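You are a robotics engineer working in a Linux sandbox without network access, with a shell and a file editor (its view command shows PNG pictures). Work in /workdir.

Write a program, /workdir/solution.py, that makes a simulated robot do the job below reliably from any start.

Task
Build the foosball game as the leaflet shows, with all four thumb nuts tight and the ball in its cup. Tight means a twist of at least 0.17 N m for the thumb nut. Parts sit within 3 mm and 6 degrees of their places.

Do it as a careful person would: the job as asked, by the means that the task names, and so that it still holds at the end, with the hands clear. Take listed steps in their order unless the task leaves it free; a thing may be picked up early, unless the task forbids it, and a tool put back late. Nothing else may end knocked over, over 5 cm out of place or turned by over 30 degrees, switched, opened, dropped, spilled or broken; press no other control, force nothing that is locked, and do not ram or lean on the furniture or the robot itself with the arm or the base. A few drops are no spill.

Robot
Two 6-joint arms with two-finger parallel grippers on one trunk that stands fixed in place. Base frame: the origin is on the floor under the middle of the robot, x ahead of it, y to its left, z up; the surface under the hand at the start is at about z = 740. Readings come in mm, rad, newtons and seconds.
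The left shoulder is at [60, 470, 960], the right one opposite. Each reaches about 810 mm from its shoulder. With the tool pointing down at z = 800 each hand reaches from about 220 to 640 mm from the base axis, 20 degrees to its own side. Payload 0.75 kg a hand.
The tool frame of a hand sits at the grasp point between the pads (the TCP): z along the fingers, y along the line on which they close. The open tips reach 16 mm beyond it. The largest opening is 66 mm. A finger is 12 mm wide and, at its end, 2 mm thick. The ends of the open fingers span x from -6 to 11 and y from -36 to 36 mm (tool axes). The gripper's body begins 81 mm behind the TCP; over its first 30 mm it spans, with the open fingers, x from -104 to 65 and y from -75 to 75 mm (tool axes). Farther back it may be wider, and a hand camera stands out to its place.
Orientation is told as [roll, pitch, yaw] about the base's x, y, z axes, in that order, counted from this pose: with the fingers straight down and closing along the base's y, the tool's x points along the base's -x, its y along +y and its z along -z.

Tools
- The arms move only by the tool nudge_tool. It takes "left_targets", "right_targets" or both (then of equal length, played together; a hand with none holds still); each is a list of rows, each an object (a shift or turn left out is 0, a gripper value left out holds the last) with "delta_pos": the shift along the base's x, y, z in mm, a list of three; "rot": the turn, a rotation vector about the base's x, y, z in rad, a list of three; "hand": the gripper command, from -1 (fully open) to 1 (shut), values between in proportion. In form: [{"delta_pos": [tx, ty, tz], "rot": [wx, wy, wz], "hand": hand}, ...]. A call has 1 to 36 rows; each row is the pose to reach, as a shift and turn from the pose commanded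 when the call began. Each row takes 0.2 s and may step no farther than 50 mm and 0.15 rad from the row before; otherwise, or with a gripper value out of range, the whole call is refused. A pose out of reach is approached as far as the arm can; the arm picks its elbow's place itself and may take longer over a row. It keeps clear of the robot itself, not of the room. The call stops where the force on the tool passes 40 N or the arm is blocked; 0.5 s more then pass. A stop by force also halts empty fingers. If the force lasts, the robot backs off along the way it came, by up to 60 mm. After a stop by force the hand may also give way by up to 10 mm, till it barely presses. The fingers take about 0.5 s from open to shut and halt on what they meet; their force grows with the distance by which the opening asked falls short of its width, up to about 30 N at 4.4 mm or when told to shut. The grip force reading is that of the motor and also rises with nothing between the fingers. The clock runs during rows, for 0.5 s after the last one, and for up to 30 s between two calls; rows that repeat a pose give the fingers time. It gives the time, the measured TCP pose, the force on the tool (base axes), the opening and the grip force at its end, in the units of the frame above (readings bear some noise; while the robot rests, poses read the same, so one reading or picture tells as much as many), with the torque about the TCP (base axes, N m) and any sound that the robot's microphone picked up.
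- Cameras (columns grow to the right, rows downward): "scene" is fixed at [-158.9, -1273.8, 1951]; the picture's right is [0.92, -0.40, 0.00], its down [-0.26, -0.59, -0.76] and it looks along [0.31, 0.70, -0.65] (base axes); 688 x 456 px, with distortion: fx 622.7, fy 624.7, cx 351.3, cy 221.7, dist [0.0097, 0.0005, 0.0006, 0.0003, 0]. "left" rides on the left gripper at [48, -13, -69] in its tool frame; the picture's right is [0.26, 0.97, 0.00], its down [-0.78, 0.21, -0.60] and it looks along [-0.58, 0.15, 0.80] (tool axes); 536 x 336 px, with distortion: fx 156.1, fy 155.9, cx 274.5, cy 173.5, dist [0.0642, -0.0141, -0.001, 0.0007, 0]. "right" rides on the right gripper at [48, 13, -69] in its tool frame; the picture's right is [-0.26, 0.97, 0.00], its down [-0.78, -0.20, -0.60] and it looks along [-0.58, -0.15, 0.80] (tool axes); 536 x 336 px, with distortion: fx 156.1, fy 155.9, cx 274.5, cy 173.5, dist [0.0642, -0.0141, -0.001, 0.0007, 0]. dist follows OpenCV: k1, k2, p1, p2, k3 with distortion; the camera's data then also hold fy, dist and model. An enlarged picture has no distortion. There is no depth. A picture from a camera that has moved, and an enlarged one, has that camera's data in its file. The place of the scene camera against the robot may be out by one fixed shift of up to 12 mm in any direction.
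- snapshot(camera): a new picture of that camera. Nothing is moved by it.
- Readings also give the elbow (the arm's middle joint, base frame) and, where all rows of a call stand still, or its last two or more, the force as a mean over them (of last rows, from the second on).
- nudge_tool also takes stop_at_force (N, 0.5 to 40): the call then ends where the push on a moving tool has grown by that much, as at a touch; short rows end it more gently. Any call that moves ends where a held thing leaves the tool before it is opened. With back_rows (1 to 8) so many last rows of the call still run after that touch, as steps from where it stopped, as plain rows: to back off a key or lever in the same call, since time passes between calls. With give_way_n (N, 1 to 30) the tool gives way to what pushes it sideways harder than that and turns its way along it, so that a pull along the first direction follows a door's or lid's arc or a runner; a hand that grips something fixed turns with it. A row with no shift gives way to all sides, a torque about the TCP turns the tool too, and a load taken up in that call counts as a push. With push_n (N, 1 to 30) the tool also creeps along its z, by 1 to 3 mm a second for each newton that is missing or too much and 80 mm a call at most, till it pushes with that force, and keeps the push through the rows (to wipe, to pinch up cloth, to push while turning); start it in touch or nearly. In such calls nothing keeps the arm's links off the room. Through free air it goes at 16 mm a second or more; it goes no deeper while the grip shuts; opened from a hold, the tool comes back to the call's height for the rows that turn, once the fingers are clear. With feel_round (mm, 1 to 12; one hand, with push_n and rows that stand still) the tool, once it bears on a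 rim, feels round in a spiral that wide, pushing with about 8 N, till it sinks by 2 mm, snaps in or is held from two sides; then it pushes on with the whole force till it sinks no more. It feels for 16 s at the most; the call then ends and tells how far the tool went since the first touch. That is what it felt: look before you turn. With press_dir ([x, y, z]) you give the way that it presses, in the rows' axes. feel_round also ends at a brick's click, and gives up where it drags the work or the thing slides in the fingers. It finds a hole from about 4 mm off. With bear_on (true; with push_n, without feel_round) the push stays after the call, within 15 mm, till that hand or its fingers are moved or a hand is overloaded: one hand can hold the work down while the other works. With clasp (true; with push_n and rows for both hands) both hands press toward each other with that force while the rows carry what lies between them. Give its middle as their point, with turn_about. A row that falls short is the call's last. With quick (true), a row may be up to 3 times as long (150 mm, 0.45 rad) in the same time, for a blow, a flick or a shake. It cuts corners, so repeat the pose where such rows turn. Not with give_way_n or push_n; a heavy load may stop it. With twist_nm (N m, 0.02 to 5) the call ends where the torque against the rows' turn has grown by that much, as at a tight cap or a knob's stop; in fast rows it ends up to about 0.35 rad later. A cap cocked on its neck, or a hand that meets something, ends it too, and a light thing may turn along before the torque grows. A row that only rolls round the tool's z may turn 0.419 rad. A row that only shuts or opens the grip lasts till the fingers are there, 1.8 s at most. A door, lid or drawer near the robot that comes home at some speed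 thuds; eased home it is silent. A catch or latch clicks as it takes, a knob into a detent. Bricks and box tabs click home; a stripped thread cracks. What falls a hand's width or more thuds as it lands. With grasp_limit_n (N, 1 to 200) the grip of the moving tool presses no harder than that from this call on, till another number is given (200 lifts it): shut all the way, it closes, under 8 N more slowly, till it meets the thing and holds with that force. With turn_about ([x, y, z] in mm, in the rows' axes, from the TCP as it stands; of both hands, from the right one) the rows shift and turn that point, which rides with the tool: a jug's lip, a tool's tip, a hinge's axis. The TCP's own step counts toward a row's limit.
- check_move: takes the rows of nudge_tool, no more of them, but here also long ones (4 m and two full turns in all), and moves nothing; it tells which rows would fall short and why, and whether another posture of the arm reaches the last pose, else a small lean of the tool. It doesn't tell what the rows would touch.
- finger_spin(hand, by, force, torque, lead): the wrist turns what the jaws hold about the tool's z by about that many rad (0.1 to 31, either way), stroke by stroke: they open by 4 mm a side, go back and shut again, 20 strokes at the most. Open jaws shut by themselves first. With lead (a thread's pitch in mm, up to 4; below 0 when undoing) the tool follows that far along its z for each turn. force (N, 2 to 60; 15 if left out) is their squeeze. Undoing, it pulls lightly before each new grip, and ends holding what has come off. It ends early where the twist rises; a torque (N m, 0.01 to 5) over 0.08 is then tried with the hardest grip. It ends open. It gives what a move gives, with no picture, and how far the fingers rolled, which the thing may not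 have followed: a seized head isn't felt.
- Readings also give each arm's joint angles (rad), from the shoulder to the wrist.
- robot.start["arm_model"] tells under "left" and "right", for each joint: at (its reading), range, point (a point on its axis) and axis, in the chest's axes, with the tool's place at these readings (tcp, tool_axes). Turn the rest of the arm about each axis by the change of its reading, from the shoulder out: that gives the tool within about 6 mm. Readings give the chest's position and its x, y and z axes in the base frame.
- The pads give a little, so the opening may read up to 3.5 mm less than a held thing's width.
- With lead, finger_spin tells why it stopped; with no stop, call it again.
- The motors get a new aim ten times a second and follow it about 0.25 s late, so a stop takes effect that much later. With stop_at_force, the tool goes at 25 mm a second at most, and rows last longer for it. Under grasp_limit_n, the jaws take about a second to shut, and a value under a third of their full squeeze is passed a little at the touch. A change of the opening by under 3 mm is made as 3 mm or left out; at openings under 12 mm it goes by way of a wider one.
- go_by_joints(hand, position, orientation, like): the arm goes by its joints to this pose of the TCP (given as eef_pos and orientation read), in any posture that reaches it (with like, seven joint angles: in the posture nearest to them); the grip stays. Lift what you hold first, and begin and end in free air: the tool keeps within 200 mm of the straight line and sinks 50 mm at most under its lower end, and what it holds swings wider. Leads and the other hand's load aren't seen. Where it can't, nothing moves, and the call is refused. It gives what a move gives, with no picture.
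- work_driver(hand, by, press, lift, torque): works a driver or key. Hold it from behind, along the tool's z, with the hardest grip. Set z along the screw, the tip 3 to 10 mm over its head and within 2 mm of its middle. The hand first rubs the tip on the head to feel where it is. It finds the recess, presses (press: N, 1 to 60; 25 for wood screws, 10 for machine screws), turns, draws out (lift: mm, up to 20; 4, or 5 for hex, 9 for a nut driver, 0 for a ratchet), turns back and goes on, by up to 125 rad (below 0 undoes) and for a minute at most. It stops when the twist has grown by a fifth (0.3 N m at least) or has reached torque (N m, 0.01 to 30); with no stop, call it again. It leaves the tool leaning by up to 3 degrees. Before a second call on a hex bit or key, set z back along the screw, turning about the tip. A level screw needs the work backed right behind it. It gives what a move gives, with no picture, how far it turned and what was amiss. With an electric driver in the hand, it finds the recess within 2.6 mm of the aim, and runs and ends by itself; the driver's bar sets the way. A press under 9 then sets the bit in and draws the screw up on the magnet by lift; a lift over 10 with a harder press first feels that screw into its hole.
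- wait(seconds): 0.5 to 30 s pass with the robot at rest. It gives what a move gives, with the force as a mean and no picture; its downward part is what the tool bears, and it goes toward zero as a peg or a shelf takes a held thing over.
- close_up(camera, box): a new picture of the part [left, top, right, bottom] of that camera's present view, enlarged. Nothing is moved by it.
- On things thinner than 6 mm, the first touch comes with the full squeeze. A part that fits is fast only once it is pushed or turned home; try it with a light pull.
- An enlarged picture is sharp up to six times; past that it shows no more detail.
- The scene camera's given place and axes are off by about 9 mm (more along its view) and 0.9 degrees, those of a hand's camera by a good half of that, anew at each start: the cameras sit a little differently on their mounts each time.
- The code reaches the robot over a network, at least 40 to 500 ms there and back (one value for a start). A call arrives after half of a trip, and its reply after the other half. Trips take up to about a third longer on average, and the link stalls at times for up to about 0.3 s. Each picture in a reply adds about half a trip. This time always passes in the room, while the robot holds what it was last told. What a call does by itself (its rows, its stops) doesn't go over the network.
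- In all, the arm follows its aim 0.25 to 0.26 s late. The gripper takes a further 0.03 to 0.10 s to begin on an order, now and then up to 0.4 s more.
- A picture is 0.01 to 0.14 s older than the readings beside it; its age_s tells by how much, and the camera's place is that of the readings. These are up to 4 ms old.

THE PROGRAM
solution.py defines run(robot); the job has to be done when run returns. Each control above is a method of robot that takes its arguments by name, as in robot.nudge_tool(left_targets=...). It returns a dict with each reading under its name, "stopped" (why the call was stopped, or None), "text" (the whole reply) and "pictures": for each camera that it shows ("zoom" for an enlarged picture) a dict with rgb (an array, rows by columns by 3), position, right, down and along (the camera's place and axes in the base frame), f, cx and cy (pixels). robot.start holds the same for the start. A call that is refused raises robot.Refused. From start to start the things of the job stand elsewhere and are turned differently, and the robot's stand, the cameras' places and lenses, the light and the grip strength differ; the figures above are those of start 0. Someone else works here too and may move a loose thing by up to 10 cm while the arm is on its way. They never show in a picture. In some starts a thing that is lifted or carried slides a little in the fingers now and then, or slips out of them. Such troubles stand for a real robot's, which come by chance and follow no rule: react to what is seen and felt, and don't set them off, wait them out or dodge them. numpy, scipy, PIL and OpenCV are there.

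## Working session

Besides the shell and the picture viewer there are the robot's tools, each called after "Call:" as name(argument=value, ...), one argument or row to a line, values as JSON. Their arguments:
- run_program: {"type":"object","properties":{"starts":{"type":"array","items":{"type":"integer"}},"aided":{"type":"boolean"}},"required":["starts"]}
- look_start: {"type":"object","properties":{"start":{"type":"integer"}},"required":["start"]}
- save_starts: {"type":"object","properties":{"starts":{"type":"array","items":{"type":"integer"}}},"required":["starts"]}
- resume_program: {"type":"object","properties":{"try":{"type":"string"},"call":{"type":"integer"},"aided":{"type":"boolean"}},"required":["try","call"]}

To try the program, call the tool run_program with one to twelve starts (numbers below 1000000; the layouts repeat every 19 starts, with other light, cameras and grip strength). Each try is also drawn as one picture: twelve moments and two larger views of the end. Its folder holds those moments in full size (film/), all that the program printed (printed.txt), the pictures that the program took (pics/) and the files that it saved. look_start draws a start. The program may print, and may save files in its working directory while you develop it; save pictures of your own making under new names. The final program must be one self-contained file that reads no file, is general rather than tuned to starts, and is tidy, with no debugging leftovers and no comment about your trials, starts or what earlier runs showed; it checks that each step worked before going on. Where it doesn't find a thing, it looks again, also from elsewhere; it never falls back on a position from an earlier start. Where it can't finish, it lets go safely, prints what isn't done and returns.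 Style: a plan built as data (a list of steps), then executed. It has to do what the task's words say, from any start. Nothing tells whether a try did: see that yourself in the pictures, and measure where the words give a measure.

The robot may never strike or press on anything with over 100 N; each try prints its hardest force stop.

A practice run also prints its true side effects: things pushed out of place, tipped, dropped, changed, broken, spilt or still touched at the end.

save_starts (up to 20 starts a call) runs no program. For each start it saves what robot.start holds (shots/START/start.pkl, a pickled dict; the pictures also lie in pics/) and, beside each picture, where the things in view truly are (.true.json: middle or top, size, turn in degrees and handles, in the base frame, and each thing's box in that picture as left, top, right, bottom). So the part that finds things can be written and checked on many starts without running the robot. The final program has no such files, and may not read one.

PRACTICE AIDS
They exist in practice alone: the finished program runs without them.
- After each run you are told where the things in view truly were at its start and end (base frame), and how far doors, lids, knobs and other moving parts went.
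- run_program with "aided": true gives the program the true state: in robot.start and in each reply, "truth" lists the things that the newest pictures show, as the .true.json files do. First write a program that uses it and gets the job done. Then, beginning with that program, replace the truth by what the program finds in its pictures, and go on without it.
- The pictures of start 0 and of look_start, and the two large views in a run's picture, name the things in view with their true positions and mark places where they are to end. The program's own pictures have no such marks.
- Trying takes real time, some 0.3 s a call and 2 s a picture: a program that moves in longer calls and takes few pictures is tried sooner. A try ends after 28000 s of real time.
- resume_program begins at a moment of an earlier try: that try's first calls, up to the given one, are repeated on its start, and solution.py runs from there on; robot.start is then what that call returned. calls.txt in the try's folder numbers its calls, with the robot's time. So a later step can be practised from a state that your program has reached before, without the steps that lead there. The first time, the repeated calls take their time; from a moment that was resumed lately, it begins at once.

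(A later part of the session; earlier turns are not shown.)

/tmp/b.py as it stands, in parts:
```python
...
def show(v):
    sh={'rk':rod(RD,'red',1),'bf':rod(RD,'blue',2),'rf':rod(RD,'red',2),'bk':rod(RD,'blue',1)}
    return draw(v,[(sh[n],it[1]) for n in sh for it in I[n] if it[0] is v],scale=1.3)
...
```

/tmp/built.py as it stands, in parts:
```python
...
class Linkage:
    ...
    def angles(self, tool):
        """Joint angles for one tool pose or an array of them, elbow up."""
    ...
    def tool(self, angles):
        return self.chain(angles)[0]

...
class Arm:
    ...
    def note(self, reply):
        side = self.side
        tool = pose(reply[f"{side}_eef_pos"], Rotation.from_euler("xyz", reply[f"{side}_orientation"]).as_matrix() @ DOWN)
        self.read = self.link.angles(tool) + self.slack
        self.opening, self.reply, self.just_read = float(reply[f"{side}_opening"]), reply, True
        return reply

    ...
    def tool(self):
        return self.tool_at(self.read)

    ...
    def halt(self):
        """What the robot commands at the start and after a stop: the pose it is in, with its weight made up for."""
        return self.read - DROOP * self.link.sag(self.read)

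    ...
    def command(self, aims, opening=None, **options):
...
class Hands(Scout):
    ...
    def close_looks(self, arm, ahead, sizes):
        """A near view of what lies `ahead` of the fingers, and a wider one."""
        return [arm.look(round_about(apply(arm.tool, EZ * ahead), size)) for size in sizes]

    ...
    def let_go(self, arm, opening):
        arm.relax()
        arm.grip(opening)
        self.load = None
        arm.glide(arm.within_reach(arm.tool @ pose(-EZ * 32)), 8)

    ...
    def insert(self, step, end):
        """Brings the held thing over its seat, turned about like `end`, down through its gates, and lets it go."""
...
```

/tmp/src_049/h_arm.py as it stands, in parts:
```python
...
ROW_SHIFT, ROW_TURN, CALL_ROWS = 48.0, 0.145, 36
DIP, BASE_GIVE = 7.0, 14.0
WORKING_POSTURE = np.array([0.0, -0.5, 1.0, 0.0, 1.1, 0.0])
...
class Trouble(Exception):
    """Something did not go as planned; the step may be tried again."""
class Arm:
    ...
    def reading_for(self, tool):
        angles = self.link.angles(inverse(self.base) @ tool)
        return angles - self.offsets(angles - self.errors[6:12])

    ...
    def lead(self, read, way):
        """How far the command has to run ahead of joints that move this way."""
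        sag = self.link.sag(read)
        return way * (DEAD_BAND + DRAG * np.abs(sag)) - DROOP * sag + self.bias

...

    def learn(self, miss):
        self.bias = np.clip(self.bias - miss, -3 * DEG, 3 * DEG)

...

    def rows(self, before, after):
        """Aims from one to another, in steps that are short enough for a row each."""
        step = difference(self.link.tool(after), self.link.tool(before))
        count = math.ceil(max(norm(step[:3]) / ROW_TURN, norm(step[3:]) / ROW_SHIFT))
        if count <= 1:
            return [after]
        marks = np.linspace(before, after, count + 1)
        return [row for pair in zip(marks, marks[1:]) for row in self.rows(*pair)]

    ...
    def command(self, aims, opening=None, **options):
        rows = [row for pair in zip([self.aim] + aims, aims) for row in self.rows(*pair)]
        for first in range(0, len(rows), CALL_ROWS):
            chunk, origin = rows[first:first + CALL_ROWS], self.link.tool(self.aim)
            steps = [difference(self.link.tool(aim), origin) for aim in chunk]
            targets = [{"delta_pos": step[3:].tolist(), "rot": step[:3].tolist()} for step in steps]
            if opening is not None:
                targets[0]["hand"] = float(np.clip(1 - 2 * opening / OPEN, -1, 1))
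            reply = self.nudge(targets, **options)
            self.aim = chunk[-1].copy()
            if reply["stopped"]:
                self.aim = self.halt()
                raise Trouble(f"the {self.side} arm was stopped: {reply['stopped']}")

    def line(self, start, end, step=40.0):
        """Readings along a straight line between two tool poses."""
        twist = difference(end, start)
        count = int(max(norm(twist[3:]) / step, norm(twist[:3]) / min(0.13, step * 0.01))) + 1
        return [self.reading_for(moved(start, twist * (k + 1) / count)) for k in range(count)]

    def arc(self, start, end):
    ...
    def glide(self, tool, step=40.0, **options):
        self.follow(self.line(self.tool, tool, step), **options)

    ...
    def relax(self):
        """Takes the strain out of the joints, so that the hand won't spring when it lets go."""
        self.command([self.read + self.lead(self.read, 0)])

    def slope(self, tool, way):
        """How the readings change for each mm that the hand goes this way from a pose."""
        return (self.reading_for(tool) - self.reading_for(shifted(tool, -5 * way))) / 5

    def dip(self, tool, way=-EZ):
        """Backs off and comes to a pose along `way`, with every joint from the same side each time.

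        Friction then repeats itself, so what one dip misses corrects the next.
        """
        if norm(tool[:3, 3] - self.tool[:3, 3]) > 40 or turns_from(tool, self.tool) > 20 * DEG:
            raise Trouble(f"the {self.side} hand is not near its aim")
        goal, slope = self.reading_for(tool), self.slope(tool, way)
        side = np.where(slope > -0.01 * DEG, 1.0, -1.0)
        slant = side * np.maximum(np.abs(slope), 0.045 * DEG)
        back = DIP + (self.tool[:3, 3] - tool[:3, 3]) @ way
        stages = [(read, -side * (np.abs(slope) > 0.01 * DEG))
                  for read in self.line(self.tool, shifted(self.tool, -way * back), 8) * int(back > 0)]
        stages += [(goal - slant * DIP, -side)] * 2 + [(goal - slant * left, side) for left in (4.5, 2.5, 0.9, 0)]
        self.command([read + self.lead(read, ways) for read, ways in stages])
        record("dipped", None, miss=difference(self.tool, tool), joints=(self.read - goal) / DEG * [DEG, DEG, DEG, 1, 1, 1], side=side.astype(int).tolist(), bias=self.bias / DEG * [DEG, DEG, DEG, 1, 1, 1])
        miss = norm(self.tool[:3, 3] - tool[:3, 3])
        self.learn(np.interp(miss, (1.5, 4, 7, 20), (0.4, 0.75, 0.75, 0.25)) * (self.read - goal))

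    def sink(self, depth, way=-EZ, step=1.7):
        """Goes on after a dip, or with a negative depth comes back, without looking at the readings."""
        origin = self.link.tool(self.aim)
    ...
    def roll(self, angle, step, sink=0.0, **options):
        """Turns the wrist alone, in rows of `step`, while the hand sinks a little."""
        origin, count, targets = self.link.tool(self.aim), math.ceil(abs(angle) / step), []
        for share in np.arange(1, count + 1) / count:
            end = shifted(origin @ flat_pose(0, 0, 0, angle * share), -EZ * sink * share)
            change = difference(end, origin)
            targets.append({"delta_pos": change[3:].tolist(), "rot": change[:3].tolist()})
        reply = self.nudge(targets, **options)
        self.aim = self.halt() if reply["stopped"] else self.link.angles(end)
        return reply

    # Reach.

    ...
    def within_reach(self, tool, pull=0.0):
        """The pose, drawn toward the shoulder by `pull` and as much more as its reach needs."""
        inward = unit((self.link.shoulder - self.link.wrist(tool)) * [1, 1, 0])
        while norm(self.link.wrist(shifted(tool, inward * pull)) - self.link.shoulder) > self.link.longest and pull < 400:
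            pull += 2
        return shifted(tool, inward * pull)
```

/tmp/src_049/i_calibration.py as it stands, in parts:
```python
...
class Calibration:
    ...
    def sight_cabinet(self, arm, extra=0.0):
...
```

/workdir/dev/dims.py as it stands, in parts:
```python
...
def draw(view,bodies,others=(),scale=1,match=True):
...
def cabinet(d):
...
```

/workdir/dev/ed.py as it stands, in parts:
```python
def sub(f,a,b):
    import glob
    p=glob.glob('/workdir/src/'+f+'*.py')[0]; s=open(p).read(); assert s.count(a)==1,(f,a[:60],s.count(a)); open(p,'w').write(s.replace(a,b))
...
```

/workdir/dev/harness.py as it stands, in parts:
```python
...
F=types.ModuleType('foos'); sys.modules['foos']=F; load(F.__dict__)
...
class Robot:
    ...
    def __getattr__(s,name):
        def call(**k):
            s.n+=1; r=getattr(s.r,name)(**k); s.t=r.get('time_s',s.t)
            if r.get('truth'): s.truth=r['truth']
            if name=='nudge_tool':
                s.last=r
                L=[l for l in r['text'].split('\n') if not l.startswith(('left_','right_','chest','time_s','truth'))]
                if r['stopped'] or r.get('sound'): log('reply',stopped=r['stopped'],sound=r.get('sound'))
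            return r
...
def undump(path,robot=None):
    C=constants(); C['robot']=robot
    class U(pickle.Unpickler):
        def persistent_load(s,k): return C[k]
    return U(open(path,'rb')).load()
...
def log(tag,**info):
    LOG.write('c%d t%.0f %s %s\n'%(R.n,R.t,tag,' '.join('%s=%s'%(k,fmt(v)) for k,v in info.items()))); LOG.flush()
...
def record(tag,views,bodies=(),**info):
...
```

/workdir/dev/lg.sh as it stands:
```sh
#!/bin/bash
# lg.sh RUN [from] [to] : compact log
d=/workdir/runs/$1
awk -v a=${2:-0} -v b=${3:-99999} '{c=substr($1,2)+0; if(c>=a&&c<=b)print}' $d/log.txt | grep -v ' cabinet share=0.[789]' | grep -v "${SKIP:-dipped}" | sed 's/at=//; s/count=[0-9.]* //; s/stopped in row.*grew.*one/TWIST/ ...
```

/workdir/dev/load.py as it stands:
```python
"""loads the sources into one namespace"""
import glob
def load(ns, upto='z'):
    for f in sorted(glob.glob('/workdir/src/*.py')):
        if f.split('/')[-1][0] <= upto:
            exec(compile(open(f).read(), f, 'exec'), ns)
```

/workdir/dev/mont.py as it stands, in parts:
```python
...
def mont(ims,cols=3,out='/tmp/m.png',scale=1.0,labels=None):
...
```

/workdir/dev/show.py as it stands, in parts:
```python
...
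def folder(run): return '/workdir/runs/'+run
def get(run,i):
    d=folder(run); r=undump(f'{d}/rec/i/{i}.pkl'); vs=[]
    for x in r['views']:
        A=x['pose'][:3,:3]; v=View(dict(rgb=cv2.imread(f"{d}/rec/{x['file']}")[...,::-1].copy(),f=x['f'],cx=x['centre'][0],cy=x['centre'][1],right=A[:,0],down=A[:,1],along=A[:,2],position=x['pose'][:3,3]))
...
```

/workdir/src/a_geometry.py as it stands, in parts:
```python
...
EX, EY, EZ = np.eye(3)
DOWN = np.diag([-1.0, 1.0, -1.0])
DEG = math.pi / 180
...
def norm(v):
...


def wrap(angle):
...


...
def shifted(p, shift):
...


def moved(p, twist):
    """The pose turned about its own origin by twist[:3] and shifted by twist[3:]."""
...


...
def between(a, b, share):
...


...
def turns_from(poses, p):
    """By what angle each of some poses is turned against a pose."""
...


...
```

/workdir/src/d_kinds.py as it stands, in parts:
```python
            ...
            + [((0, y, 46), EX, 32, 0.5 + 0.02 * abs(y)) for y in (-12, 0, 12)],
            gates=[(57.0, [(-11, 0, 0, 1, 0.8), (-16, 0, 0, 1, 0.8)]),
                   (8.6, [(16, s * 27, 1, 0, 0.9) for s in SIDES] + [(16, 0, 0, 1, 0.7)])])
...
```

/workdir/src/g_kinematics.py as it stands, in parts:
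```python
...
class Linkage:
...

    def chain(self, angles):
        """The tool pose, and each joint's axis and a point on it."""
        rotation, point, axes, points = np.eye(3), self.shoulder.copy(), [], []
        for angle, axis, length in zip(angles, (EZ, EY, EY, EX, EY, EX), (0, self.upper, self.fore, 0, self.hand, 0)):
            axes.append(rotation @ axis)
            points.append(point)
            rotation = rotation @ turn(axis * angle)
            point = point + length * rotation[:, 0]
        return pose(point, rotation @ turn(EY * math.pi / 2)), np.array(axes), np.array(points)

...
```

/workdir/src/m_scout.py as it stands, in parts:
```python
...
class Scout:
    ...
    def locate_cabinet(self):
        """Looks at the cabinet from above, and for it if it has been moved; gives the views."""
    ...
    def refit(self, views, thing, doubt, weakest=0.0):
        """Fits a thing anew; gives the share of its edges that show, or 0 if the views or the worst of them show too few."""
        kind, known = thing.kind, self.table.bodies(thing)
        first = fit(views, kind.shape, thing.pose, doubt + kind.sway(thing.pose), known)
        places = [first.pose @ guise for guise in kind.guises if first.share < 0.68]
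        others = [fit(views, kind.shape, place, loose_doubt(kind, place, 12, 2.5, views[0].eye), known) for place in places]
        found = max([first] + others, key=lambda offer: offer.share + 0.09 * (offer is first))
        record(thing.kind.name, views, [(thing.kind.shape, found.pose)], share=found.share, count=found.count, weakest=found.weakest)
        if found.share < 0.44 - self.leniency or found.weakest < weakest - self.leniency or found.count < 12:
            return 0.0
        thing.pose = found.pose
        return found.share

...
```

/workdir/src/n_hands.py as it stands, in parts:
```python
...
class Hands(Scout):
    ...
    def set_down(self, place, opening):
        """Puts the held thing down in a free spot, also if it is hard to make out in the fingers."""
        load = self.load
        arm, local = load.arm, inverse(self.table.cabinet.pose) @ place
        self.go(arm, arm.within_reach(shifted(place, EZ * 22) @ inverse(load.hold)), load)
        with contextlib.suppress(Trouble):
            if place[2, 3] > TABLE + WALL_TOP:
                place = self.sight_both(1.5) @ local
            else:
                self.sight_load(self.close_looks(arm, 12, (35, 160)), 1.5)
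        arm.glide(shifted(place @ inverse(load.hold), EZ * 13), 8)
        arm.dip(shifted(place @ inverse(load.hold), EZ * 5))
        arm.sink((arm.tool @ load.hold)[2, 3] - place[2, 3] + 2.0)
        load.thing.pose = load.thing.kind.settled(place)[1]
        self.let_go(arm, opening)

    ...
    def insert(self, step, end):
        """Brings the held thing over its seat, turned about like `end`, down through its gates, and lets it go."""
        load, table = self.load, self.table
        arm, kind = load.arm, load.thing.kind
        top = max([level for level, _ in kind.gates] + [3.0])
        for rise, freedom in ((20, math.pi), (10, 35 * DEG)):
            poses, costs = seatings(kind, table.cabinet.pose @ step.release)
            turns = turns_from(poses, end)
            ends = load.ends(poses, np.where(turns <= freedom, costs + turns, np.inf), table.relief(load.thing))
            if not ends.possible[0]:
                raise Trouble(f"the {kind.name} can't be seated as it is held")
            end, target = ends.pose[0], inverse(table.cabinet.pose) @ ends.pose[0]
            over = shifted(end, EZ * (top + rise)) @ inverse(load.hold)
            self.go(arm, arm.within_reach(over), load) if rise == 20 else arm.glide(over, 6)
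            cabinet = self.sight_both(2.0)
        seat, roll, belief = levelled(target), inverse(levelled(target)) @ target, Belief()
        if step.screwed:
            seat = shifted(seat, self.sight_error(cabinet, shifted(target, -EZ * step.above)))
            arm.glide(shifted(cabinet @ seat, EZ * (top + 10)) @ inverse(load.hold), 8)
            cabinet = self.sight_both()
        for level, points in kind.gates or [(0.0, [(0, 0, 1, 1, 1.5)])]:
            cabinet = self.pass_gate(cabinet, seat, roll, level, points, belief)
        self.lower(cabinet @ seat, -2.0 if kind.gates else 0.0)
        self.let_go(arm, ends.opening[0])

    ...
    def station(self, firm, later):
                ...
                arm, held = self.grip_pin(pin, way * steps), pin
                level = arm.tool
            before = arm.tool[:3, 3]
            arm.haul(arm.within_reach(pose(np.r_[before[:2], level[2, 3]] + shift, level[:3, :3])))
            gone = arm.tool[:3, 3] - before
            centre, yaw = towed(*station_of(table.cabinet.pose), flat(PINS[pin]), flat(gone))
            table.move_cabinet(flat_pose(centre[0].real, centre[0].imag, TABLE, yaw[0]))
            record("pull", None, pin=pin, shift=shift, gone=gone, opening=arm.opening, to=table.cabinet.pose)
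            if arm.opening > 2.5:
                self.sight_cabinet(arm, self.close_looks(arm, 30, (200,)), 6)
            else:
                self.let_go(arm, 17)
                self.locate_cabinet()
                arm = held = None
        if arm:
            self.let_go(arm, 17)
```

View /tmp/m.png

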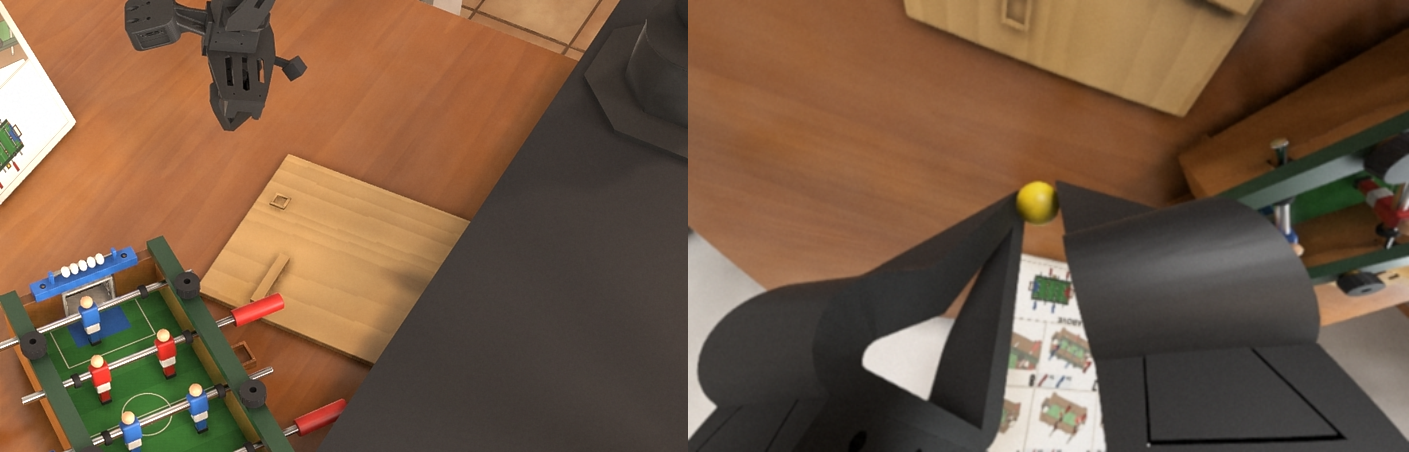

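```bash
cd /workdir; python3 - <<'E'
import sys; sys.argv=['x']; exec(open('/workdir/dev/show.py').read().split("if __name__")[0])
run='049_start40'; b=undump(folder(run)+'/ck1531.pkl'); T=b.table
ims=[]
for i,k in ((408,0),(409,0),(410,0),(411,1),(412,1)):
    r=get(run,i); ims.append(draw(r['views'][k],[T.cabinet.body]))
ims.append(cv2.resize(cv2.imread('runs/053_start40/film/10_2755s.png')[...,::-1],(536,336)))
mont(ims,cols=3,scale=1,labels=['408','409','410','411','412','film'])
E
```

```text
(no output)
```

View /tmp/m.png

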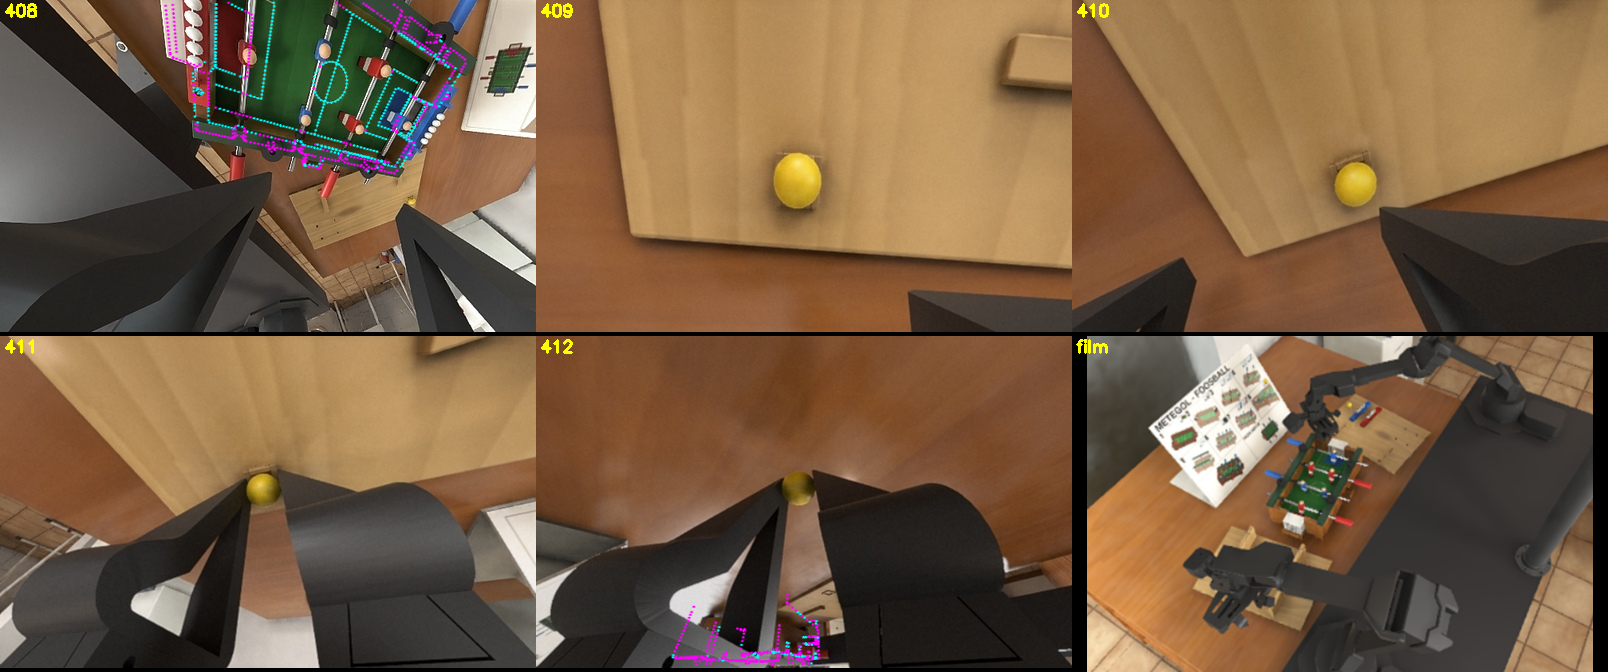

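```bash
cd /workdir; cat > solution.py <<'E'
import sys; sys.path.insert(0,'/workdir/dev')
import harness, numpy as np
from harness import F
def run(robot):
    a=F.Arm(robot,'right')
    def show(tag): print(tag,'read-aim',((a.read-a.aim)/F.DEG).round(2),'t',a.reply['time_s'],[l for l in a.reply['text'].split('\n') if not l.startswith(('left','right_','right j','chest','time_s'))])
    def jump(aim):
        t=a.link.tool(aim); e=F.Rotation.from_matrix(t[:3,:3]@F.DOWN.T).as_euler('xyz')
        a.note(robot.go_by_joints(hand='right',position=t[:3,3].tolist(),orientation=e.tolist(),like=a.reply['right_joint angles'])); a.aim=aim.copy()
    p=a.aim.copy(); q=p+np.array([0.2,0.3,-0.3,0.2,-0.1,0.5])
    show('start'); a.command([q]); show('q'); a.command([p]); show('p'); a.command([q]); show('q')
    jump(q); show('jump q'); a.command([p]); show('p'); a.command([q]); show('q')
    jump(q+0.03); show('jump q+'); a.command([p]); show('p'); a.command([q]); show('q')
    a.aim=a.aim+0.2; a.command([p]); show('lost p'); jump(a.halt()); show('jump halt'); a.command([q]); a.command([p]); show('p'); a.command([q]); show('q')
E
```

```text
(no output)
```

Call:
resume_program(
  try="052_start0",
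  call=4,
)

```text
start 0: the program crashed; ended at 7 s after 0 calls; force stops 0; side effects: none; picture: runs/054_start0/film.png
truly, at the start (base frame, mm): foosball cabinet middle [446.0, -6.0, 791.0], turned -179.0 degrees; red keeper rod middle [369.0, 383.0, 787.0], turned -90.0 degrees; blue forward rod middle [403.0, 444.0, 771.0], turned -79.0 degrees; red forward rod middle [369.0, 278.0, 787.0], turned -90.0 degrees; blue keeper rod middle [415.0, 225.0, 787.0], turned 90.0 degrees; side rail middle [468.0, -196.0, 746.0], turned 1.0 degrees; goal middle [378.0, -340.0, 773.0], turned -90.0 degrees; red score bar middle [442.0, -373.0, 760.0], turned 0.0 degrees; side rail middle [400.0, -287.0, 762.0], turned 0.0 degrees; goal middle [378.0, -406.0, 773.0], turned -90.0 degrees; blue score bar middle [488.0, -373.0, 760.0], turned 0.0 degrees; yellow ball middle [535.0, -370.0, 758.0], turned -90.0 degrees; thumb nut middle [308.0, -450.0, 750.0], turned -9.0 degrees; thumb nut middle [272.0, -398.0, 756.0], turned -90.0 degrees; thumb nut middle [317.0, -342.0, 756.0], turned -90.0 degrees; thumb nut middle [543.0, -448.0, 751.0], turned 123.0 degrees
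truly, at the end (base frame, mm): foosball cabinet middle [446.0, -6.0, 791.0], turned -179.0 degrees; red keeper rod middle [369.0, 383.0, 787.0], turned -90.0 degrees; blue forward rod middle [403.0, 444.0, 771.0], turned -79.0 degrees; red forward rod middle [369.0, 278.0, 787.0], turned -90.0 degrees; blue keeper rod middle [415.0, 225.0, 787.0], turned 90.0 degrees; side rail middle [468.0, -196.0, 746.0], turned 1.0 degrees; goal middle [378.0, -340.0, 773.0], turned -90.0 degrees; red score bar middle [442.0, -373.0, 760.0], turned 0.0 degrees; side rail middle [400.0, -287.0, 762.0], turned 0.0 degrees; goal middle [378.0, -406.0, 773.0], turned -90.0 degrees; blue score bar middle [488.0, -373.0, 760.0], turned 0.0 degrees; yellow ball middle [535.0, -370.0, 758.0], turned -90.0 degrees; thumb nut middle [308.0, -450.0, 750.0], turned -9.0 degrees; thumb nut middle [272.0, -398.0, 756.0], turned -90.0 degrees; thumb nut middle [317.0, -342.0, 756.0], turned -90.0 degrees; thumb nut middle [543.0, -448.0, 751.0], turned 123.0 degrees
Traceback (most recent call last):
  File "solution.py", line 5, in run
    a=F.Arm(robot,'right')
  File "/workdir/src/h_arm.py", line 29, in __init__
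    self.lens = {key: value for key, value in robot.start["pictures"][side].items() if key != "rgb"}
                                              ~~~~~~~~~~~~~~~~~~~~~~~^^^^^^
KeyError: 'right'
```

Call:
run_program(
  starts=[0],
  aided=true,
)

```text
start 0: the program ran to its end; ended at 18 s after 14 calls; force stops 0; side effects: none; picture: runs/055_start0/film.png
truly, at the start (base frame, mm): foosball cabinet middle [446.0, -6.0, 791.0], turned -179.0 degrees; red keeper rod middle [369.0, 383.0, 787.0], turned -90.0 degrees; blue forward rod middle [403.0, 444.0, 771.0], turned -79.0 degrees; red forward rod middle [369.0, 278.0, 787.0], turned -90.0 degrees; blue keeper rod middle [415.0, 225.0, 787.0], turned 90.0 degrees; side rail middle [468.0, -196.0, 746.0], turned 1.0 degrees; goal middle [378.0, -340.0, 773.0], turned -90.0 degrees; red score bar middle [442.0, -373.0, 760.0], turned 0.0 degrees; side rail middle [400.0, -287.0, 762.0], turned 0.0 degrees; goal middle [378.0, -406.0, 773.0], turned -90.0 degrees; blue score bar middle [488.0, -373.0, 760.0], turned 0.0 degrees; yellow ball middle [535.0, -370.0, 758.0], turned -90.0 degrees; thumb nut middle [308.0, -450.0, 750.0], turned -9.0 degrees; thumb nut middle [272.0, -398.0, 756.0], turned -90.0 degrees; thumb nut middle [317.0, -342.0, 756.0], turned -90.0 degrees; thumb nut middle [543.0, -448.0, 751.0], turned 123.0 degrees
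truly, at the end (base frame, mm): foosball cabinet middle [446.0, -6.0, 791.0], turned -179.0 degrees; red keeper rod middle [369.0, 383.0, 787.0], turned -90.0 degrees; blue forward rod middle [403.0, 444.0, 771.0], turned -79.0 degrees; red forward rod middle [369.0, 278.0, 787.0], turned -90.0 degrees; blue keeper rod middle [415.0, 225.0, 787.0], turned 90.0 degrees; side rail middle [468.0, -196.0, 746.0], turned 1.0 degrees; goal middle [378.0, -340.0, 773.0], turned -90.0 degrees; red score bar middle [442.0, -373.0, 760.0], turned 0.0 degrees; side rail middle [400.0, -287.0, 762.0], turned 0.0 degrees; goal middle [378.0, -406.0, 773.0], turned -90.0 degrees; blue score bar middle [488.0, -373.0, 760.0], turned 0.0 degrees; yellow ball middle [535.0, -370.0, 758.0], turned -90.0 degrees; thumb nut middle [308.0, -450.0, 750.0], turned -9.0 degrees; thumb nut middle [272.0, -398.0, 756.0], turned -90.0 degrees; thumb nut middle [317.0, -342.0, 756.0], turned -90.0 degrees; thumb nut middle [543.0, -448.0, 751.0], turned 123.0 degrees
start read-aim [ 0.    0.48  0.52  0.    0.01 -0.  ] t 0.0 []
q read-aim [-0.18  0.21  0.53 -0.08  0.99 -0.41] t 1.4 []
p read-aim [ 0.03  1.12  0.11  0.29 -0.44  0.11] t 2.7 []
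q read-aim [-0.36  0.21  1.26  0.04  0.08 -0.88] t 4.1 []
jump q read-aim [-0.3   0.38  0.81  0.11 -0.   -0.53] t 4.8 []
p read-aim [ 0.54  1.29  0.04  0.17 -0.38  0.92] t 6.2 []
q read-aim [-0.19 -0.01  1.1  -0.47  0.26 -0.23] t 7.6 []
jump q+ read-aim [-0.15  0.27 -0.08 -0.12 -0.13 -0.4 ] t 8.4 []
p read-aim [ 0.24  1.42 -0.28  0.22 -0.21  0.39] t 9.7 []
q read-aim [-0.58 -0.22  1.22 -0.15  0.41 -0.79] t 11.1 []
lost p read-aim [-23.43   9.1  -18.16  28.96 -12.91 -35.23] t 12.8 []
jump halt read-aim [-0.03  0.65  0.49  0.15 -0.07 -0.33] t 13.6 []
p read-aim [ 0.22  0.94  0.05  0.03 -0.23  0.45] t 16.7 []
q read-aim [-0.09  0.12  0.93 -0.39  0.44 -0.11] t 18.1 []
```

```bash
cd /workdir; python3 - <<'E'
import pickle
s=pickle.load(open('shots/0/start.pkl','rb')); print(s['arm_model']['right']['range'], s['arm_model']['left']['range'])
E
cat src/k_legs.py; sed -n 1,30p src/a_geometry.py
```

```text
[[-3.05433, 3.05433], [-1.81514, 1.22173], [0.0, 0.0], [0.03491, 3.10669], [-3.05433, 3.05433], [-1.8326, 2.19911], [-3.05433, 3.05433]] [[-3.05433, 3.05433], [-1.81514, 1.22173], [0.0, 0.0], [0.03491, 3.10669], [-3.05433, 3.05433], [-1.8326, 2.19911], [-3.05433, 3.05433]]


# ---------------------------------------------------------------- choosing grasps

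STEEP, STEEPEST, STEEPEST_RIGHTING = 37 * DEG, 46 * DEG, 56 * DEG
RELAY_COST = 3.0


class Grasps:
    """Tool poses in a thing's frame, with the width between the fingers and a cost for each."""

    def __init__(self, tools, widths, costs):
        self.tools, self.widths, self.costs = np.array(tools), np.array(widths, float), np.array(costs, float)


@functools.lru_cache(maxsize=None)
def grasps_of(kind):
    """All ways to hold a kind. It costs extra where the camera misses its marks, or can't tell a nut's tilt."""
    rows = []
    for (point, line, width, cost), side, angle in itertools.product(kind.grips, SIDES, range(0, 360, 9)):
        upright = -unit(EZ - line * line[2]) if abs(line[2]) < 0.999 else EY
        fingers = turn(line * angle * DEG) @ upright
        rotation = np.column_stack([np.cross(side * line, fingers), side * line, fingers])
        if (kind.rests @ fingers).min() > -math.cos(STEEPEST_RIGHTING):
            continue
        for beyond, extra in ((8.0, 0.0), (4.5, 0.3)):
            tool = pose(point - rotation @ (PAD - EZ * beyond), rotation)
            points = apply(tool, np.vstack([opened(width + 3), BODY_POINTS]))
            if kind.shape.clearance(points, 2).min() > 0.5:
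                x, _, z = (apply(inverse(tool), np.reshape(kind.marks, (-1, 3))) - CAMERA).T
                unseen = len(x) and not ((x < 0.08 * z) & (x > -0.45 * z)).any()
                head_on = np.interp(unit(apply(tool, CAMERA) - point)[2], np.cos([26 * DEG, 12 * DEG]), (0, 3)) * (kind is NUT)
                rows.append((tool, width, cost + extra + 1.5 * unseen + head_on))
    return Grasps(*zip(*rows))


class Ends:
    """For each grasp, the best of some poses of a thing: its cost, the pose, and the opening to use there.

    `margin` is the reach to spare that is wanted, as the thing may come to sit askew in the fingers.
    """

    def __init__(self, arm, grasps, poses, costs, relief, wanted=True, steepest=STEEPEST, margin=1.0):
        upright = -np.einsum("pk,gk->pg", poses[:, 2, :3], grasps.tools[:, :3, 2])
        place, grasp = np.nonzero((upright > math.cos(steepest)) & wanted)
        tools = poses[place] @ grasps.tools[grasp]
        cost = np.broadcast_to(costs, len(poses))[place] + 0.8 * (np.arccos(upright[place, grasp].clip(0, 1)) / (25 * DEG)) ** 2
        if arm:
            room = np.minimum(arm.room(tools), arm.room(pose(EZ * 30) @ tools) + 3)
            cost = cost + np.interp(room, (0, margin, margin + 14), (1 + 0.3 * margin, 1, 0))
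            cost[(room < 0) | cramped(tools)] = np.inf
        keep = np.isfinite(cost)
        place, grasp, tools, cost = place[keep], grasp[keep], tools[keep], cost[keep]
        openings = np.minimum(grasps.widths[grasp] + [[11.0], [5.0]], OPEN)
        near = np.array([snags(relief, tools, openings[0]), snags(relief, tools, openings[1]) + 0.7])
        cost, opening = cost + near.min(0), np.choose(near.argmin(0), openings)
        self.all = grasp, tools, cost
        order = np.argsort(-cost)
        self.cost, self.opening = np.full(len(grasps.tools), np.inf), np.zeros(len(grasps.tools))
        self.pose = np.zeros_like(grasps.tools)
        self.cost[grasp[order]], self.opening[grasp[order]], self.pose[grasp[order]] = cost[order], opening[order], poses[place[order]]

    @property
    def possible(self):
        return np.isfinite(self.cost)


class Leg:
    """One arm takes a thing with one grasp and puts it down: in its seat if `last`, else on the way."""

    def __init__(self, arm, thing, pick, drop, last, extra=0.0):
        grasps = grasps_of(thing.kind)
        costs = grasps.costs + pick.cost + drop.cost
        k = costs.argmin()
        self.arm, self.thing, self.last, self.cost = arm, thing, last, costs[k] + extra
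        self.grasp, self.width, self.openings = grasps.tools[k], grasps.widths[k], (pick.opening[k], drop.opening[k])
        self.start, self.taking, self.end = thing.pose, inverse(thing.pose) @ pick.pose[k], drop.pose[k]

    @property
    def tool(self):
        """Where the hand has to be to take the thing as it lies now."""
        return self.thing.pose @ self.taking @ self.grasp


def takings(thing):
    """The poses that a thing may have once the fingers are shut on it, and their costs.

    Fingers that come a little askew to its flat sides turn it square to them.
    """
    kind = thing.kind
    middle, cants = pose(kind.grips[0][0] * EZ), (0, -9, 9, -16, 16) if len(kind.rolls) == 1 and len(kind.twins) < 3 else (0,)
    poses = np.array([thing.pose @ middle @ pose(rotation=turn(EX * cant * DEG)) @ inverse(middle) for cant in cants])
    return (poses[:, None] @ kind.twins).reshape(-1, 4, 4), np.repeat(0.25 * np.abs(cants), len(kind.twins))


def seatings(kind, place):
    """The poses in which a thing may go into its seat, and their costs."""
    poses = (place @ kind.twins[:, None] @ kind.rolls).reshape(-1, 4, 4)
    return poses, 6 * (1 - poses[:, 2, 2])


@functools.lru_cache(maxsize=None)
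def footprint(kind, rest):
    """Points under a resting thing: where it needs support, and where it needs room."""
    corners = apply(kind.resting(kind.rests[rest]), kind.shape.corners)[:, :2]
    low, high = corners.min(0), corners.max(0)
    middle, half = (low + high) / 2, (high - low) / 2
    return [np.pad(grid(*(np.linspace(m - h, m + h, int(h / 3) + 2) for m, h in zip(middle, size))), ((0, 0), (0, 1)))
            for size in (0.75 * half, half + 4)]


def stretch(arm, places):
    """How far places on the table are beyond an arm's easy reach."""
    return np.maximum(np.linalg.norm(places - arm.link.shoulder[:2], axis=1) - 530, 0)


def spots(kind, rest, relief, cabinet, preference, count):
    """Level places with room for a thing, the most preferred first, as poses of the support and costs."""
    places = grid(np.arange(200, 720, 7.0), np.arange(-560, 561, 7.0))
    chance = np.random.default_rng(0)
    places = places[np.argsort(preference(places) + chance.uniform(0, 45, len(places)))[:6000]]
    frames = levelled(cabinet) @ np.vstack([spins(24), spins(4), spins(4), spins(4)])[chance.integers(36, size=len(places))]
    frames[:, :2, 3] = places
    support, room = (carried(frames, points) for points in footprint(kind, rest))
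    level, around = relief.under(support), relief.under(room, 2)
    frames[:, 2, 3] = level.max(1)
    good = (np.ptp(level, axis=1) < 1.5) & (around.max(1) < level.max(1) + 1.5) & (around.min(1) > TABLE - 5)
    good &= np.isin(np.rint((level.max(1) - TABLE) / 10), (0, 1, 3, 9))
    narrow = np.ptp(around, axis=1) > 3
    perches = [(cabinet @ step.seat @ pose(EZ * RAIL_HEIGHT), 4.0) for step in PLAN if step.kind is RAIL and kind in BARS.values()]
    perches = [perch for perch in perches if abs(relief.gap(apply(perch[0], footprint(kind, 0)[0]))) < 1.5 and not rest]
    return perches + list(zip(frames[good], 2.5 * narrow[good]))[:count]


def leanings(kind, rest, righting):
    """Poses in which a thing may be let go so that it comes to this rest, and their costs."""
    poses, costs = [kind.resting(kind.rests[rest])], [0.0]
    axes = (EX,) if kind.shape.slender else (EX, EY)
    for side, axis, angle, rise in itertools.product(SIDES, axes, kind.leans * righting, (0, 9)):
        poses.append(shifted(kind.resting(turn(side * axis * angle * DEG) @ kind.rests[rest]), EZ * rise))
        costs.append(1.5 * angle / min(kind.leans) + 0.15 * rise)
    return (kind.twins[:, None] @ np.array(poses)).reshape(-1, 4, 4), np.tile(costs, len(kind.twins))


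def plan_leg(arms, table, thing, step, margin, avoid=(), relays=True):
    """The cheapest next leg that brings a thing to a step's seat, or nearer to it; or None.

    Grasps like those in `avoid` have failed before.
    """
    kind, grasps, relief, cabinet = thing.kind, grasps_of(thing.kind), table.relief(thing), table.cabinet.pose
    righting = bool(thing.pose[2, 2] < 0.8)
    steepest = STEEPEST_RIGHTING if righting else STEEPEST
    picks = {arm: Ends(arm, grasps, *takings(thing), relief, steepest=steepest) for arm in arms}
    for pick, failed in itertools.product(picks.values(), avoid):
        pick.cost += 2.0 * (np.abs(pick.pose @ grasps.tools - failed)[:, :3] < (0.3, 0.3, 0.3, 8)).all((1, 2))
    drops = {arm: Ends(arm, grasps, *seatings(kind, cabinet @ step.release), relief, margin=margin) for arm in arms}
    legs = [Leg(arm, thing, picks[arm], drops[arm], True) for arm in arms]
    pairs = itertools.product((a for a in arms if picks[a].possible.any()), (a for a in arms if drops[a].possible.any()))
    for (first, second), rest in itertools.product(pairs, range(len(kind.rests))):
        if not relays or min(leg.cost for leg in legs) < RELAY_COST + 1.5:
            break
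        lifted_out = rest > 0 and rest == kind.settled(thing.pose)[0] and min(leg.cost for leg in legs) > 25
        if rest and kind.rests[rest][2] < thing.pose[2, 2] + 0.5 and not lifted_out:
            continue

        def preference(places):
            return stretch(first, places) + stretch(second, places) + 0.1 * np.linalg.norm(places - thing.middle[:2], axis=1)

        poses, costs = leanings(kind, rest, righting and not lifted_out)
        places = [(spot, narrow) for spot, narrow in spots(kind, rest, relief, cabinet, preference, 700)
                  if not righting or relief.under(spot[:3, 3], 50 * lifted_out) < TABLE + 12 + 10 * lifted_out]
        for count, (spot, narrow) in enumerate(places[:15 if lifted_out else 100 if righting else None]):
            if count > 20 and min(leg.cost for leg in legs) < RELAY_COST + 0.03 * count:
                break
            drop = Ends(first, grasps, spot @ poses, costs, relief, picks[first].possible, steepest, 8.0)
            if drop.cost.min() < GRAZE + 3 * righting:
                there = Thing(kind, spot @ kind.resting(kind.rests[rest]))
                again = Ends(second, grasps, *takings(there), relief, drops[second].possible)
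                onward = min(Leg(second, there, again, drops[second], True).cost, 10 + 3 * rest if righting else np.inf)
                legs.append(Leg(first, thing, picks[first], drop, False, RELAY_COST + narrow + onward))
    best = min(legs, key=lambda leg: leg.cost)
    return best if np.isfinite(best.cost) else None
"""Builds the table-top foosball game of the leaflet.

Every part is known as a small 3D model. The hand cameras fit these models to
the edges in their pictures, which tells where things lie and where the hands
truly are. The job is a list of steps (PLAN); each is planned from what is seen,
carried out and checked. Lengths are in mm, poses are 4 x 4 matrices.
"""
import contextlib
import functools
import itertools
import math
from collections import Counter

import cv2
import numpy as np
from scipy.ndimage import distance_transform_edt, maximum_filter1d
from scipy.spatial import ConvexHull
from scipy.spatial.transform import Rotation

# ---------------------------------------------------------------- poses

EX, EY, EZ = np.eye(3)
DOWN = np.diag([-1.0, 1.0, -1.0])
DEG = math.pi / 180


def unit(v):
    v = np.asarray(v, float)
    return v / np.maximum(np.linalg.norm(v, axis=-1, keepdims=True), 1e-12)
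```

```bash
cd /workdir; python3 - <<'E'
exec(open('/workdir/dev/ed.py').read())
sub('g_','''    def chain(self, angles):''','''    def bounded(self, angles):
        """The nearest angles that keep the elbow bent and the wrist off its stops."""
        roll = self.roll_limit + 0.05
        return np.clip(angles, (-np.inf, -np.inf, 0.1, -np.inf, -np.inf, -roll), (np.inf, np.inf, np.inf, np.inf, 2.18, roll))

    def chain(self, angles):''')
between('h_','    def learn(self, miss):','    def rows(self, before, after):','''    def take_command(self):
        """Tells the robot outright to hold the hand where it is; rows only tell it shifts from what it commands."""
        self.aim, side = self.link.bounded(self.halt()), self.side
        tool = self.link.tool(self.aim)
        with contextlib.suppress(self.robot.Refused):
            self.note(self.robot.go_by_joints(hand=side, position=tool[:3, 3].tolist(), like=self.reply[f"{side}_joint angles"],
                                              orientation=Rotation.from_matrix(tool[:3, :3] @ DOWN).as_euler("xyz").tolist()))

    def learn(self, miss):
        self.bias = np.clip(self.bias - miss, -3 * DEG, 3 * DEG)

    def follow(self, path, opening=None, free=True, **options):
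        """Leads the joints through these readings. In free air, what they miss corrects later commands."""
        track = np.vstack([self.read, path])
        ways = np.clip((track[1:] - track[np.maximum(np.arange(len(path)) - 2, 0)]) / (0.04 * DEG), -1, 1)
        self.command([read + self.lead(read, way) for read, way in zip(path, ways)], opening, **options)
        if not free:
            return
        stray = np.abs(self.read - self.halt() + self.aim - self.read).max()
        record("followed" if stray > 3 * DEG else "tow", None, stray=(self.aim - self.halt()) / DEG * [DEG, DEG, DEG, 1, 1, 1])
        if stray > ASTRAY:
            self.take_command()
            self.bias = np.zeros(6)
            raise Trouble(f"the {self.side} hand did not get where it was sent")
        self.learn(np.where(np.abs(ways[-1]) == 1, 0.4, 0) * (self.read - path[-1]))

''')
sub('h_','stray = np.abs(self.read - self.halt() + self.aim - self.read).max()','stray = np.abs(self.aim - self.halt()).max()')
sub('h_','DIP, BASE_GIVE = 7.0, 14.0','DIP, BASE_GIVE, ASTRAY = 7.0, 14.0, 6 * DEG')
sub('h_','''        rows = [row for pair in zip([self.aim] + aims, aims) for row in self.rows(*pair)]''','''        aims = [self.link.bounded(aim) for aim in aims]
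        rows = [row for pair in zip([self.aim] + aims, aims) for row in self.rows(*pair)]''')
sub('h_','''            if reply["stopped"]:
                self.aim = self.halt()
                raise Trouble(f"the {self.side} arm was stopped: {reply['stopped']}")
''','''            if reply["stopped"] or "out of reach" in reply["text"]:
                self.take_command()
                if reply["stopped"] or np.abs(self.aim - chunk[-1]).max() > ASTRAY / 2:
                    raise Trouble(f"the {self.side} arm was stopped: {reply['stopped'] or 'out of reach'}")
''')
sub('h_','''        return [self.reading_for(moved(start, twist * (k + 1) / count)) for k in range(count)]
''','''        return list(np.unwrap([self.reading_for(moved(start, twist * k / count)) for k in range(count + 1)], axis=0)[1:])
''')
sub('h_','''        goal, slope = self.reading_for(tool), self.slope(tool, way)
''','''        goal, slope = self.line(self.tool, tool)[-1], self.slope(tool, way)
''')
sub('h_','''        return (self.reading_for(tool) - self.reading_for(shifted(tool, -5 * way))) / 5''','''        return wrap(self.reading_for(tool) - self.reading_for(shifted(tool, -5 * way))) / 5''')
sub('h_','''        miss = norm(self.tool[:3, 3] - tool[:3, 3])
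        self.learn(''','''        miss = norm(self.tool[:3, 3] - tool[:3, 3])
        if miss > 17:
            self.relax()
            raise Trouble(f"the {self.side} hand is held up")
        self.learn(''')
sub('h_','''        self.aim = self.halt() if reply["stopped"] else self.link.angles(end)
''','''        self.aim = self.halt() if reply["stopped"] else self.link.angles(end)
        if "out of reach" in reply["text"]:
            self.take_command()
''')
sub('d_','gates=[(57.0, [(-11, 0, 0, 1, 0.8), (-16, 0, 0, 1, 0.8)]),','gates=[(57.0, [(-11, -27, 0, 1, 0.8), (-16, 27, 0, 1, 0.8)]),')
sub('m_','''        thing.pose = found.pose
        return found.share''','''        thing.pose = min(found.pose @ kind.twins, key=lambda twin: turns_from(twin, thing.pose))
        return found.share''')
sub('n_','''        top = max([level for level, _ in kind.gates] + [3.0])
        for rise, freedom in ((20, math.pi), (10, 35 * DEG)):''','''        top = max([level for level, _ in kind.gates] + [3.0])
        for rise, freedom in ((20 if kind.gates else 34, math.pi), (10, 35 * DEG)):''')
sub('n_','''            self.go(arm, arm.within_reach(over), load) if rise == 20 else arm.glide(over, 6)
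''','''            if rise > 10:
                self.go(arm, arm.within_reach(over), load)
            else:
                above = shifted(over, EZ * max(arm.tool[2, 3] - over[2, 3], 0))
                arm.follow(arm.line(arm.tool, above, 6) + arm.line(above, over, 6))
''')
sub('n_','''            if arm.opening > 2.5:
                self.sight_cabinet(arm, self.close_looks(arm, 30, (200,)), 6)
            else:
                self.let_go(arm, 17)
                self.locate_cabinet()
                arm = held = None
''','''            with contextlib.suppress(Trouble):
                if arm.opening > 2.5:
                    self.sight_cabinet(arm, self.close_looks(arm, 30, (200,)), 6)
                    continue
            self.let_go(arm, 17)
            self.locate_cabinet()
            arm = held = None
''')
s=open('dev/harness.py').read()
s=s.replace("""if not l.startswith(('left_','right_','chest','time_s','truth'))]
                if r['stopped'] or r.get('sound'): log('reply',stopped=r['stopped'],sound=r.get('sound'))""","""if not l.startswith(('left_','right_','chest','time_s','truth','left joints','right joints','stops so far','stopped in'))]
                if r['stopped'] or r.get('sound'): log('reply',stopped=r['stopped'],sound=r.get('sound'))
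                if L: log('text',said=' | '.join(L)[:260])""")
open('dev/harness.py','w').write(s)
E
grep -n 'def wrap' -A3 src/a_geometry.py; grep -n 'follow(\|glide(\|sweep(' src/i_calibration.py; sed -n 1,110p src/i_calibration.py | grep -n 'Trouble'; grep -c 'side=side.astype' src/h_arm.py; for r in runs/049_*; do grep -h 'dipped' $r/log.txt; done | sed 's/.*miss=\[//; s/\].*//' | awk '{m=sqrt($4*$4+$5*$5+$6*$6); if(m>8) printf "%.0f ", m} END{print NR}'
```

```text
36:def wrap(angle):
37-    return (angle + math.pi) % (2 * math.pi) - math.pi
38-
39-
99:            arm.sweep(tool)
1
25 24 24 23 23 16 31 30 30 8 1527
```

```bash
cd /workdir; W=150 SKIP='dipped\|kept\|close in\|reviewed\|cabinet' dev/lg.sh 049_start34 1120 1300 | grep -v 'thumb\|series\|red score\|ball' | cut -c1-135 | head -64
```

```text
c1123 t2040 #314 blue score bar s=0.73 weakest=0.70 (579.0,-355.5,751.1|-1 t86)
c1128 t2049 shut opening=23.20 miss=[ 0.18 0.31 -0.4 -1.86 0.29 0.37]
c1131 t2051 #315 blue score bar s=0.84 weakest=0.83 (577.2,-355.0,778.5|-2 t89)
c1134 t2060 #316 blue score bar s=0.75 weakest=0.74 (451.2,-404.5,773.7|167 t40)
c1144 t2078 #318 refound blue score bar q=0.75 (462.3,-400.3,748.2|165 t85)
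c1144 t2078 leg arm=right cost=14.64 last=False start=(416.0,-381.6,757.5|-15 t5) end=(409.3,-381.0,763.4|0 t50)
c1150 t2098 #319 blue score bar s=0.71 weakest=0.60 (452.8,-398.3,751.6|165 t85)
c1150 t2098 leg arm=right cost=14.44 last=False start=(453.3,-385.4,758.6|-15 t5) end=(454.7,-407.6,768.5|-180 t50)
c1155 t2109 #320 blue score bar s=0.69 weakest=0.60 (453.0,-398.3,752.2|165 t82)
c1160 t2118 shut opening=23.50 miss=[-0.16 -0.36 0.3 0.86 0.98 0.58]
c1163 t2120 #321 blue score bar s=0.85 weakest=0.85 (452.1,-397.3,779.1|165 t85)
c1166 t2128 #322 blue score bar s=0.79 weakest=0.78 (451.2,-407.2,776.1|0 t40)
c1176 t2147 #324 refound blue score bar q=0.73 (453.2,-415.8,751.0|1 t85)
c1176 t2147 leg arm=right cost=14.65 last=False start=(409.1,-422.9,758.9|-179 t5) end=(482.3,-415.4,763.4|0 t50)
c1181 t2162 #325 blue score bar s=0.71 weakest=0.64 (452.2,-415.7,751.8|1 t86)
c1186 t2170 shut opening=10.50 miss=[ 0.03 0.13 0.03 0.07 0.57 -0.27]
c1189 t2172 #326 blue score bar s=0.74 weakest=0.75 (452.3,-415.3,778.4|1 t87)
c1192 t2181 #327 blue score bar s=0.55 weakest=0.49 (438.6,-413.2,775.1|-179 t40)
c1192 t2181 #328 blue score bar s=0.57 weakest=0.50 (438.1,-412.9,775.0|-179 t40)
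c1202 t2199 #330 refound blue score bar q=0.76 (438.3,-404.6,749.6|-180 t86)
c1202 t2199 leg arm=right cost=14.63 last=False start=(388.6,-399.0,757.5|0 t4) end=(388.3,-416.0,763.4|0 t50)
c1208 t2221 #331 blue score bar s=0.66 weakest=0.56 (437.6,-405.1,751.5|-179 t87)
c1213 t2229 shut opening=10.30 miss=[-0.37 -0.29 0.04 0.48 -1.56 0.06]
c1216 t2231 #332 blue score bar s=0.72 weakest=0.69 (436.8,-407.4,777.3|-179 t87)
c1220 t2245 #333 blue score bar s=0.67 weakest=0.59 (439.5,-408.9,774.7|-177 t33)
c1226 t2255 trouble text=the blue score bar does not get nearer to its seat
c1238 t2281 #337 refound blue score bar q=0.75 (437.1,-403.5,751.6|-179 t86)
c1238 t2281 leg arm=right cost=14.66 last=False start=(434.2,-391.0,758.7|1 t4) end=(440.7,-414.6,768.5|-180 t50)
c1243 t2296 #338 blue score bar s=0.64 weakest=0.51 (437.3,-404.4,751.6|-179 t83)
c1248 t2304 shut opening=23.50 miss=[ 0.09 0.06 -0.01 0.5 0.79 0.27]
c1251 t2306 #339 blue score bar s=0.82 weakest=0.79 (437.8,-402.8,779.7|-179 t85)
c1254 t2315 #340 blue score bar s=0.78 weakest=0.76 (437.6,-413.0,776.0|0 t40)
c1264 t2333 #342 refound blue score bar q=0.73 (438.7,-422.7,750.4|1 t84)
c1264 t2333 leg arm=right cost=14.88 last=False start=(394.5,-429.6,757.5|-179 t6) end=(428.8,-369.6,763.4|105 t50)
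c1269 t2348 #343 blue score bar s=0.72 weakest=0.65 (437.3,-422.6,751.9|1 t85)
c1274 t2357 shut opening=10.50 miss=[ 0.06 0.03 0.34 0.48 0.4 -0.18]
c1277 t2359 #344 blue score bar s=0.76 weakest=0.76 (437.1,-420.8,778.8|1 t87)
c1280 t2365 #345 blue score bar s=0.65 weakest=0.64 (439.7,-413.4,775.7|-75 t40)
c1290 t2383 #347 refound blue score bar q=0.77 (444.0,-411.4,741.5|-74 t2)
c1290 t2383 leg arm=right cost=4.32 last=True start=(435.4,-379.6,756.3|-73 t36) end=(525.5,-26.0,836.7|90 t36)
c1296 t2398 #348 blue score bar s=0.74 weakest=0.70 (443.8,-410.5,741.1|-74 t1)
```

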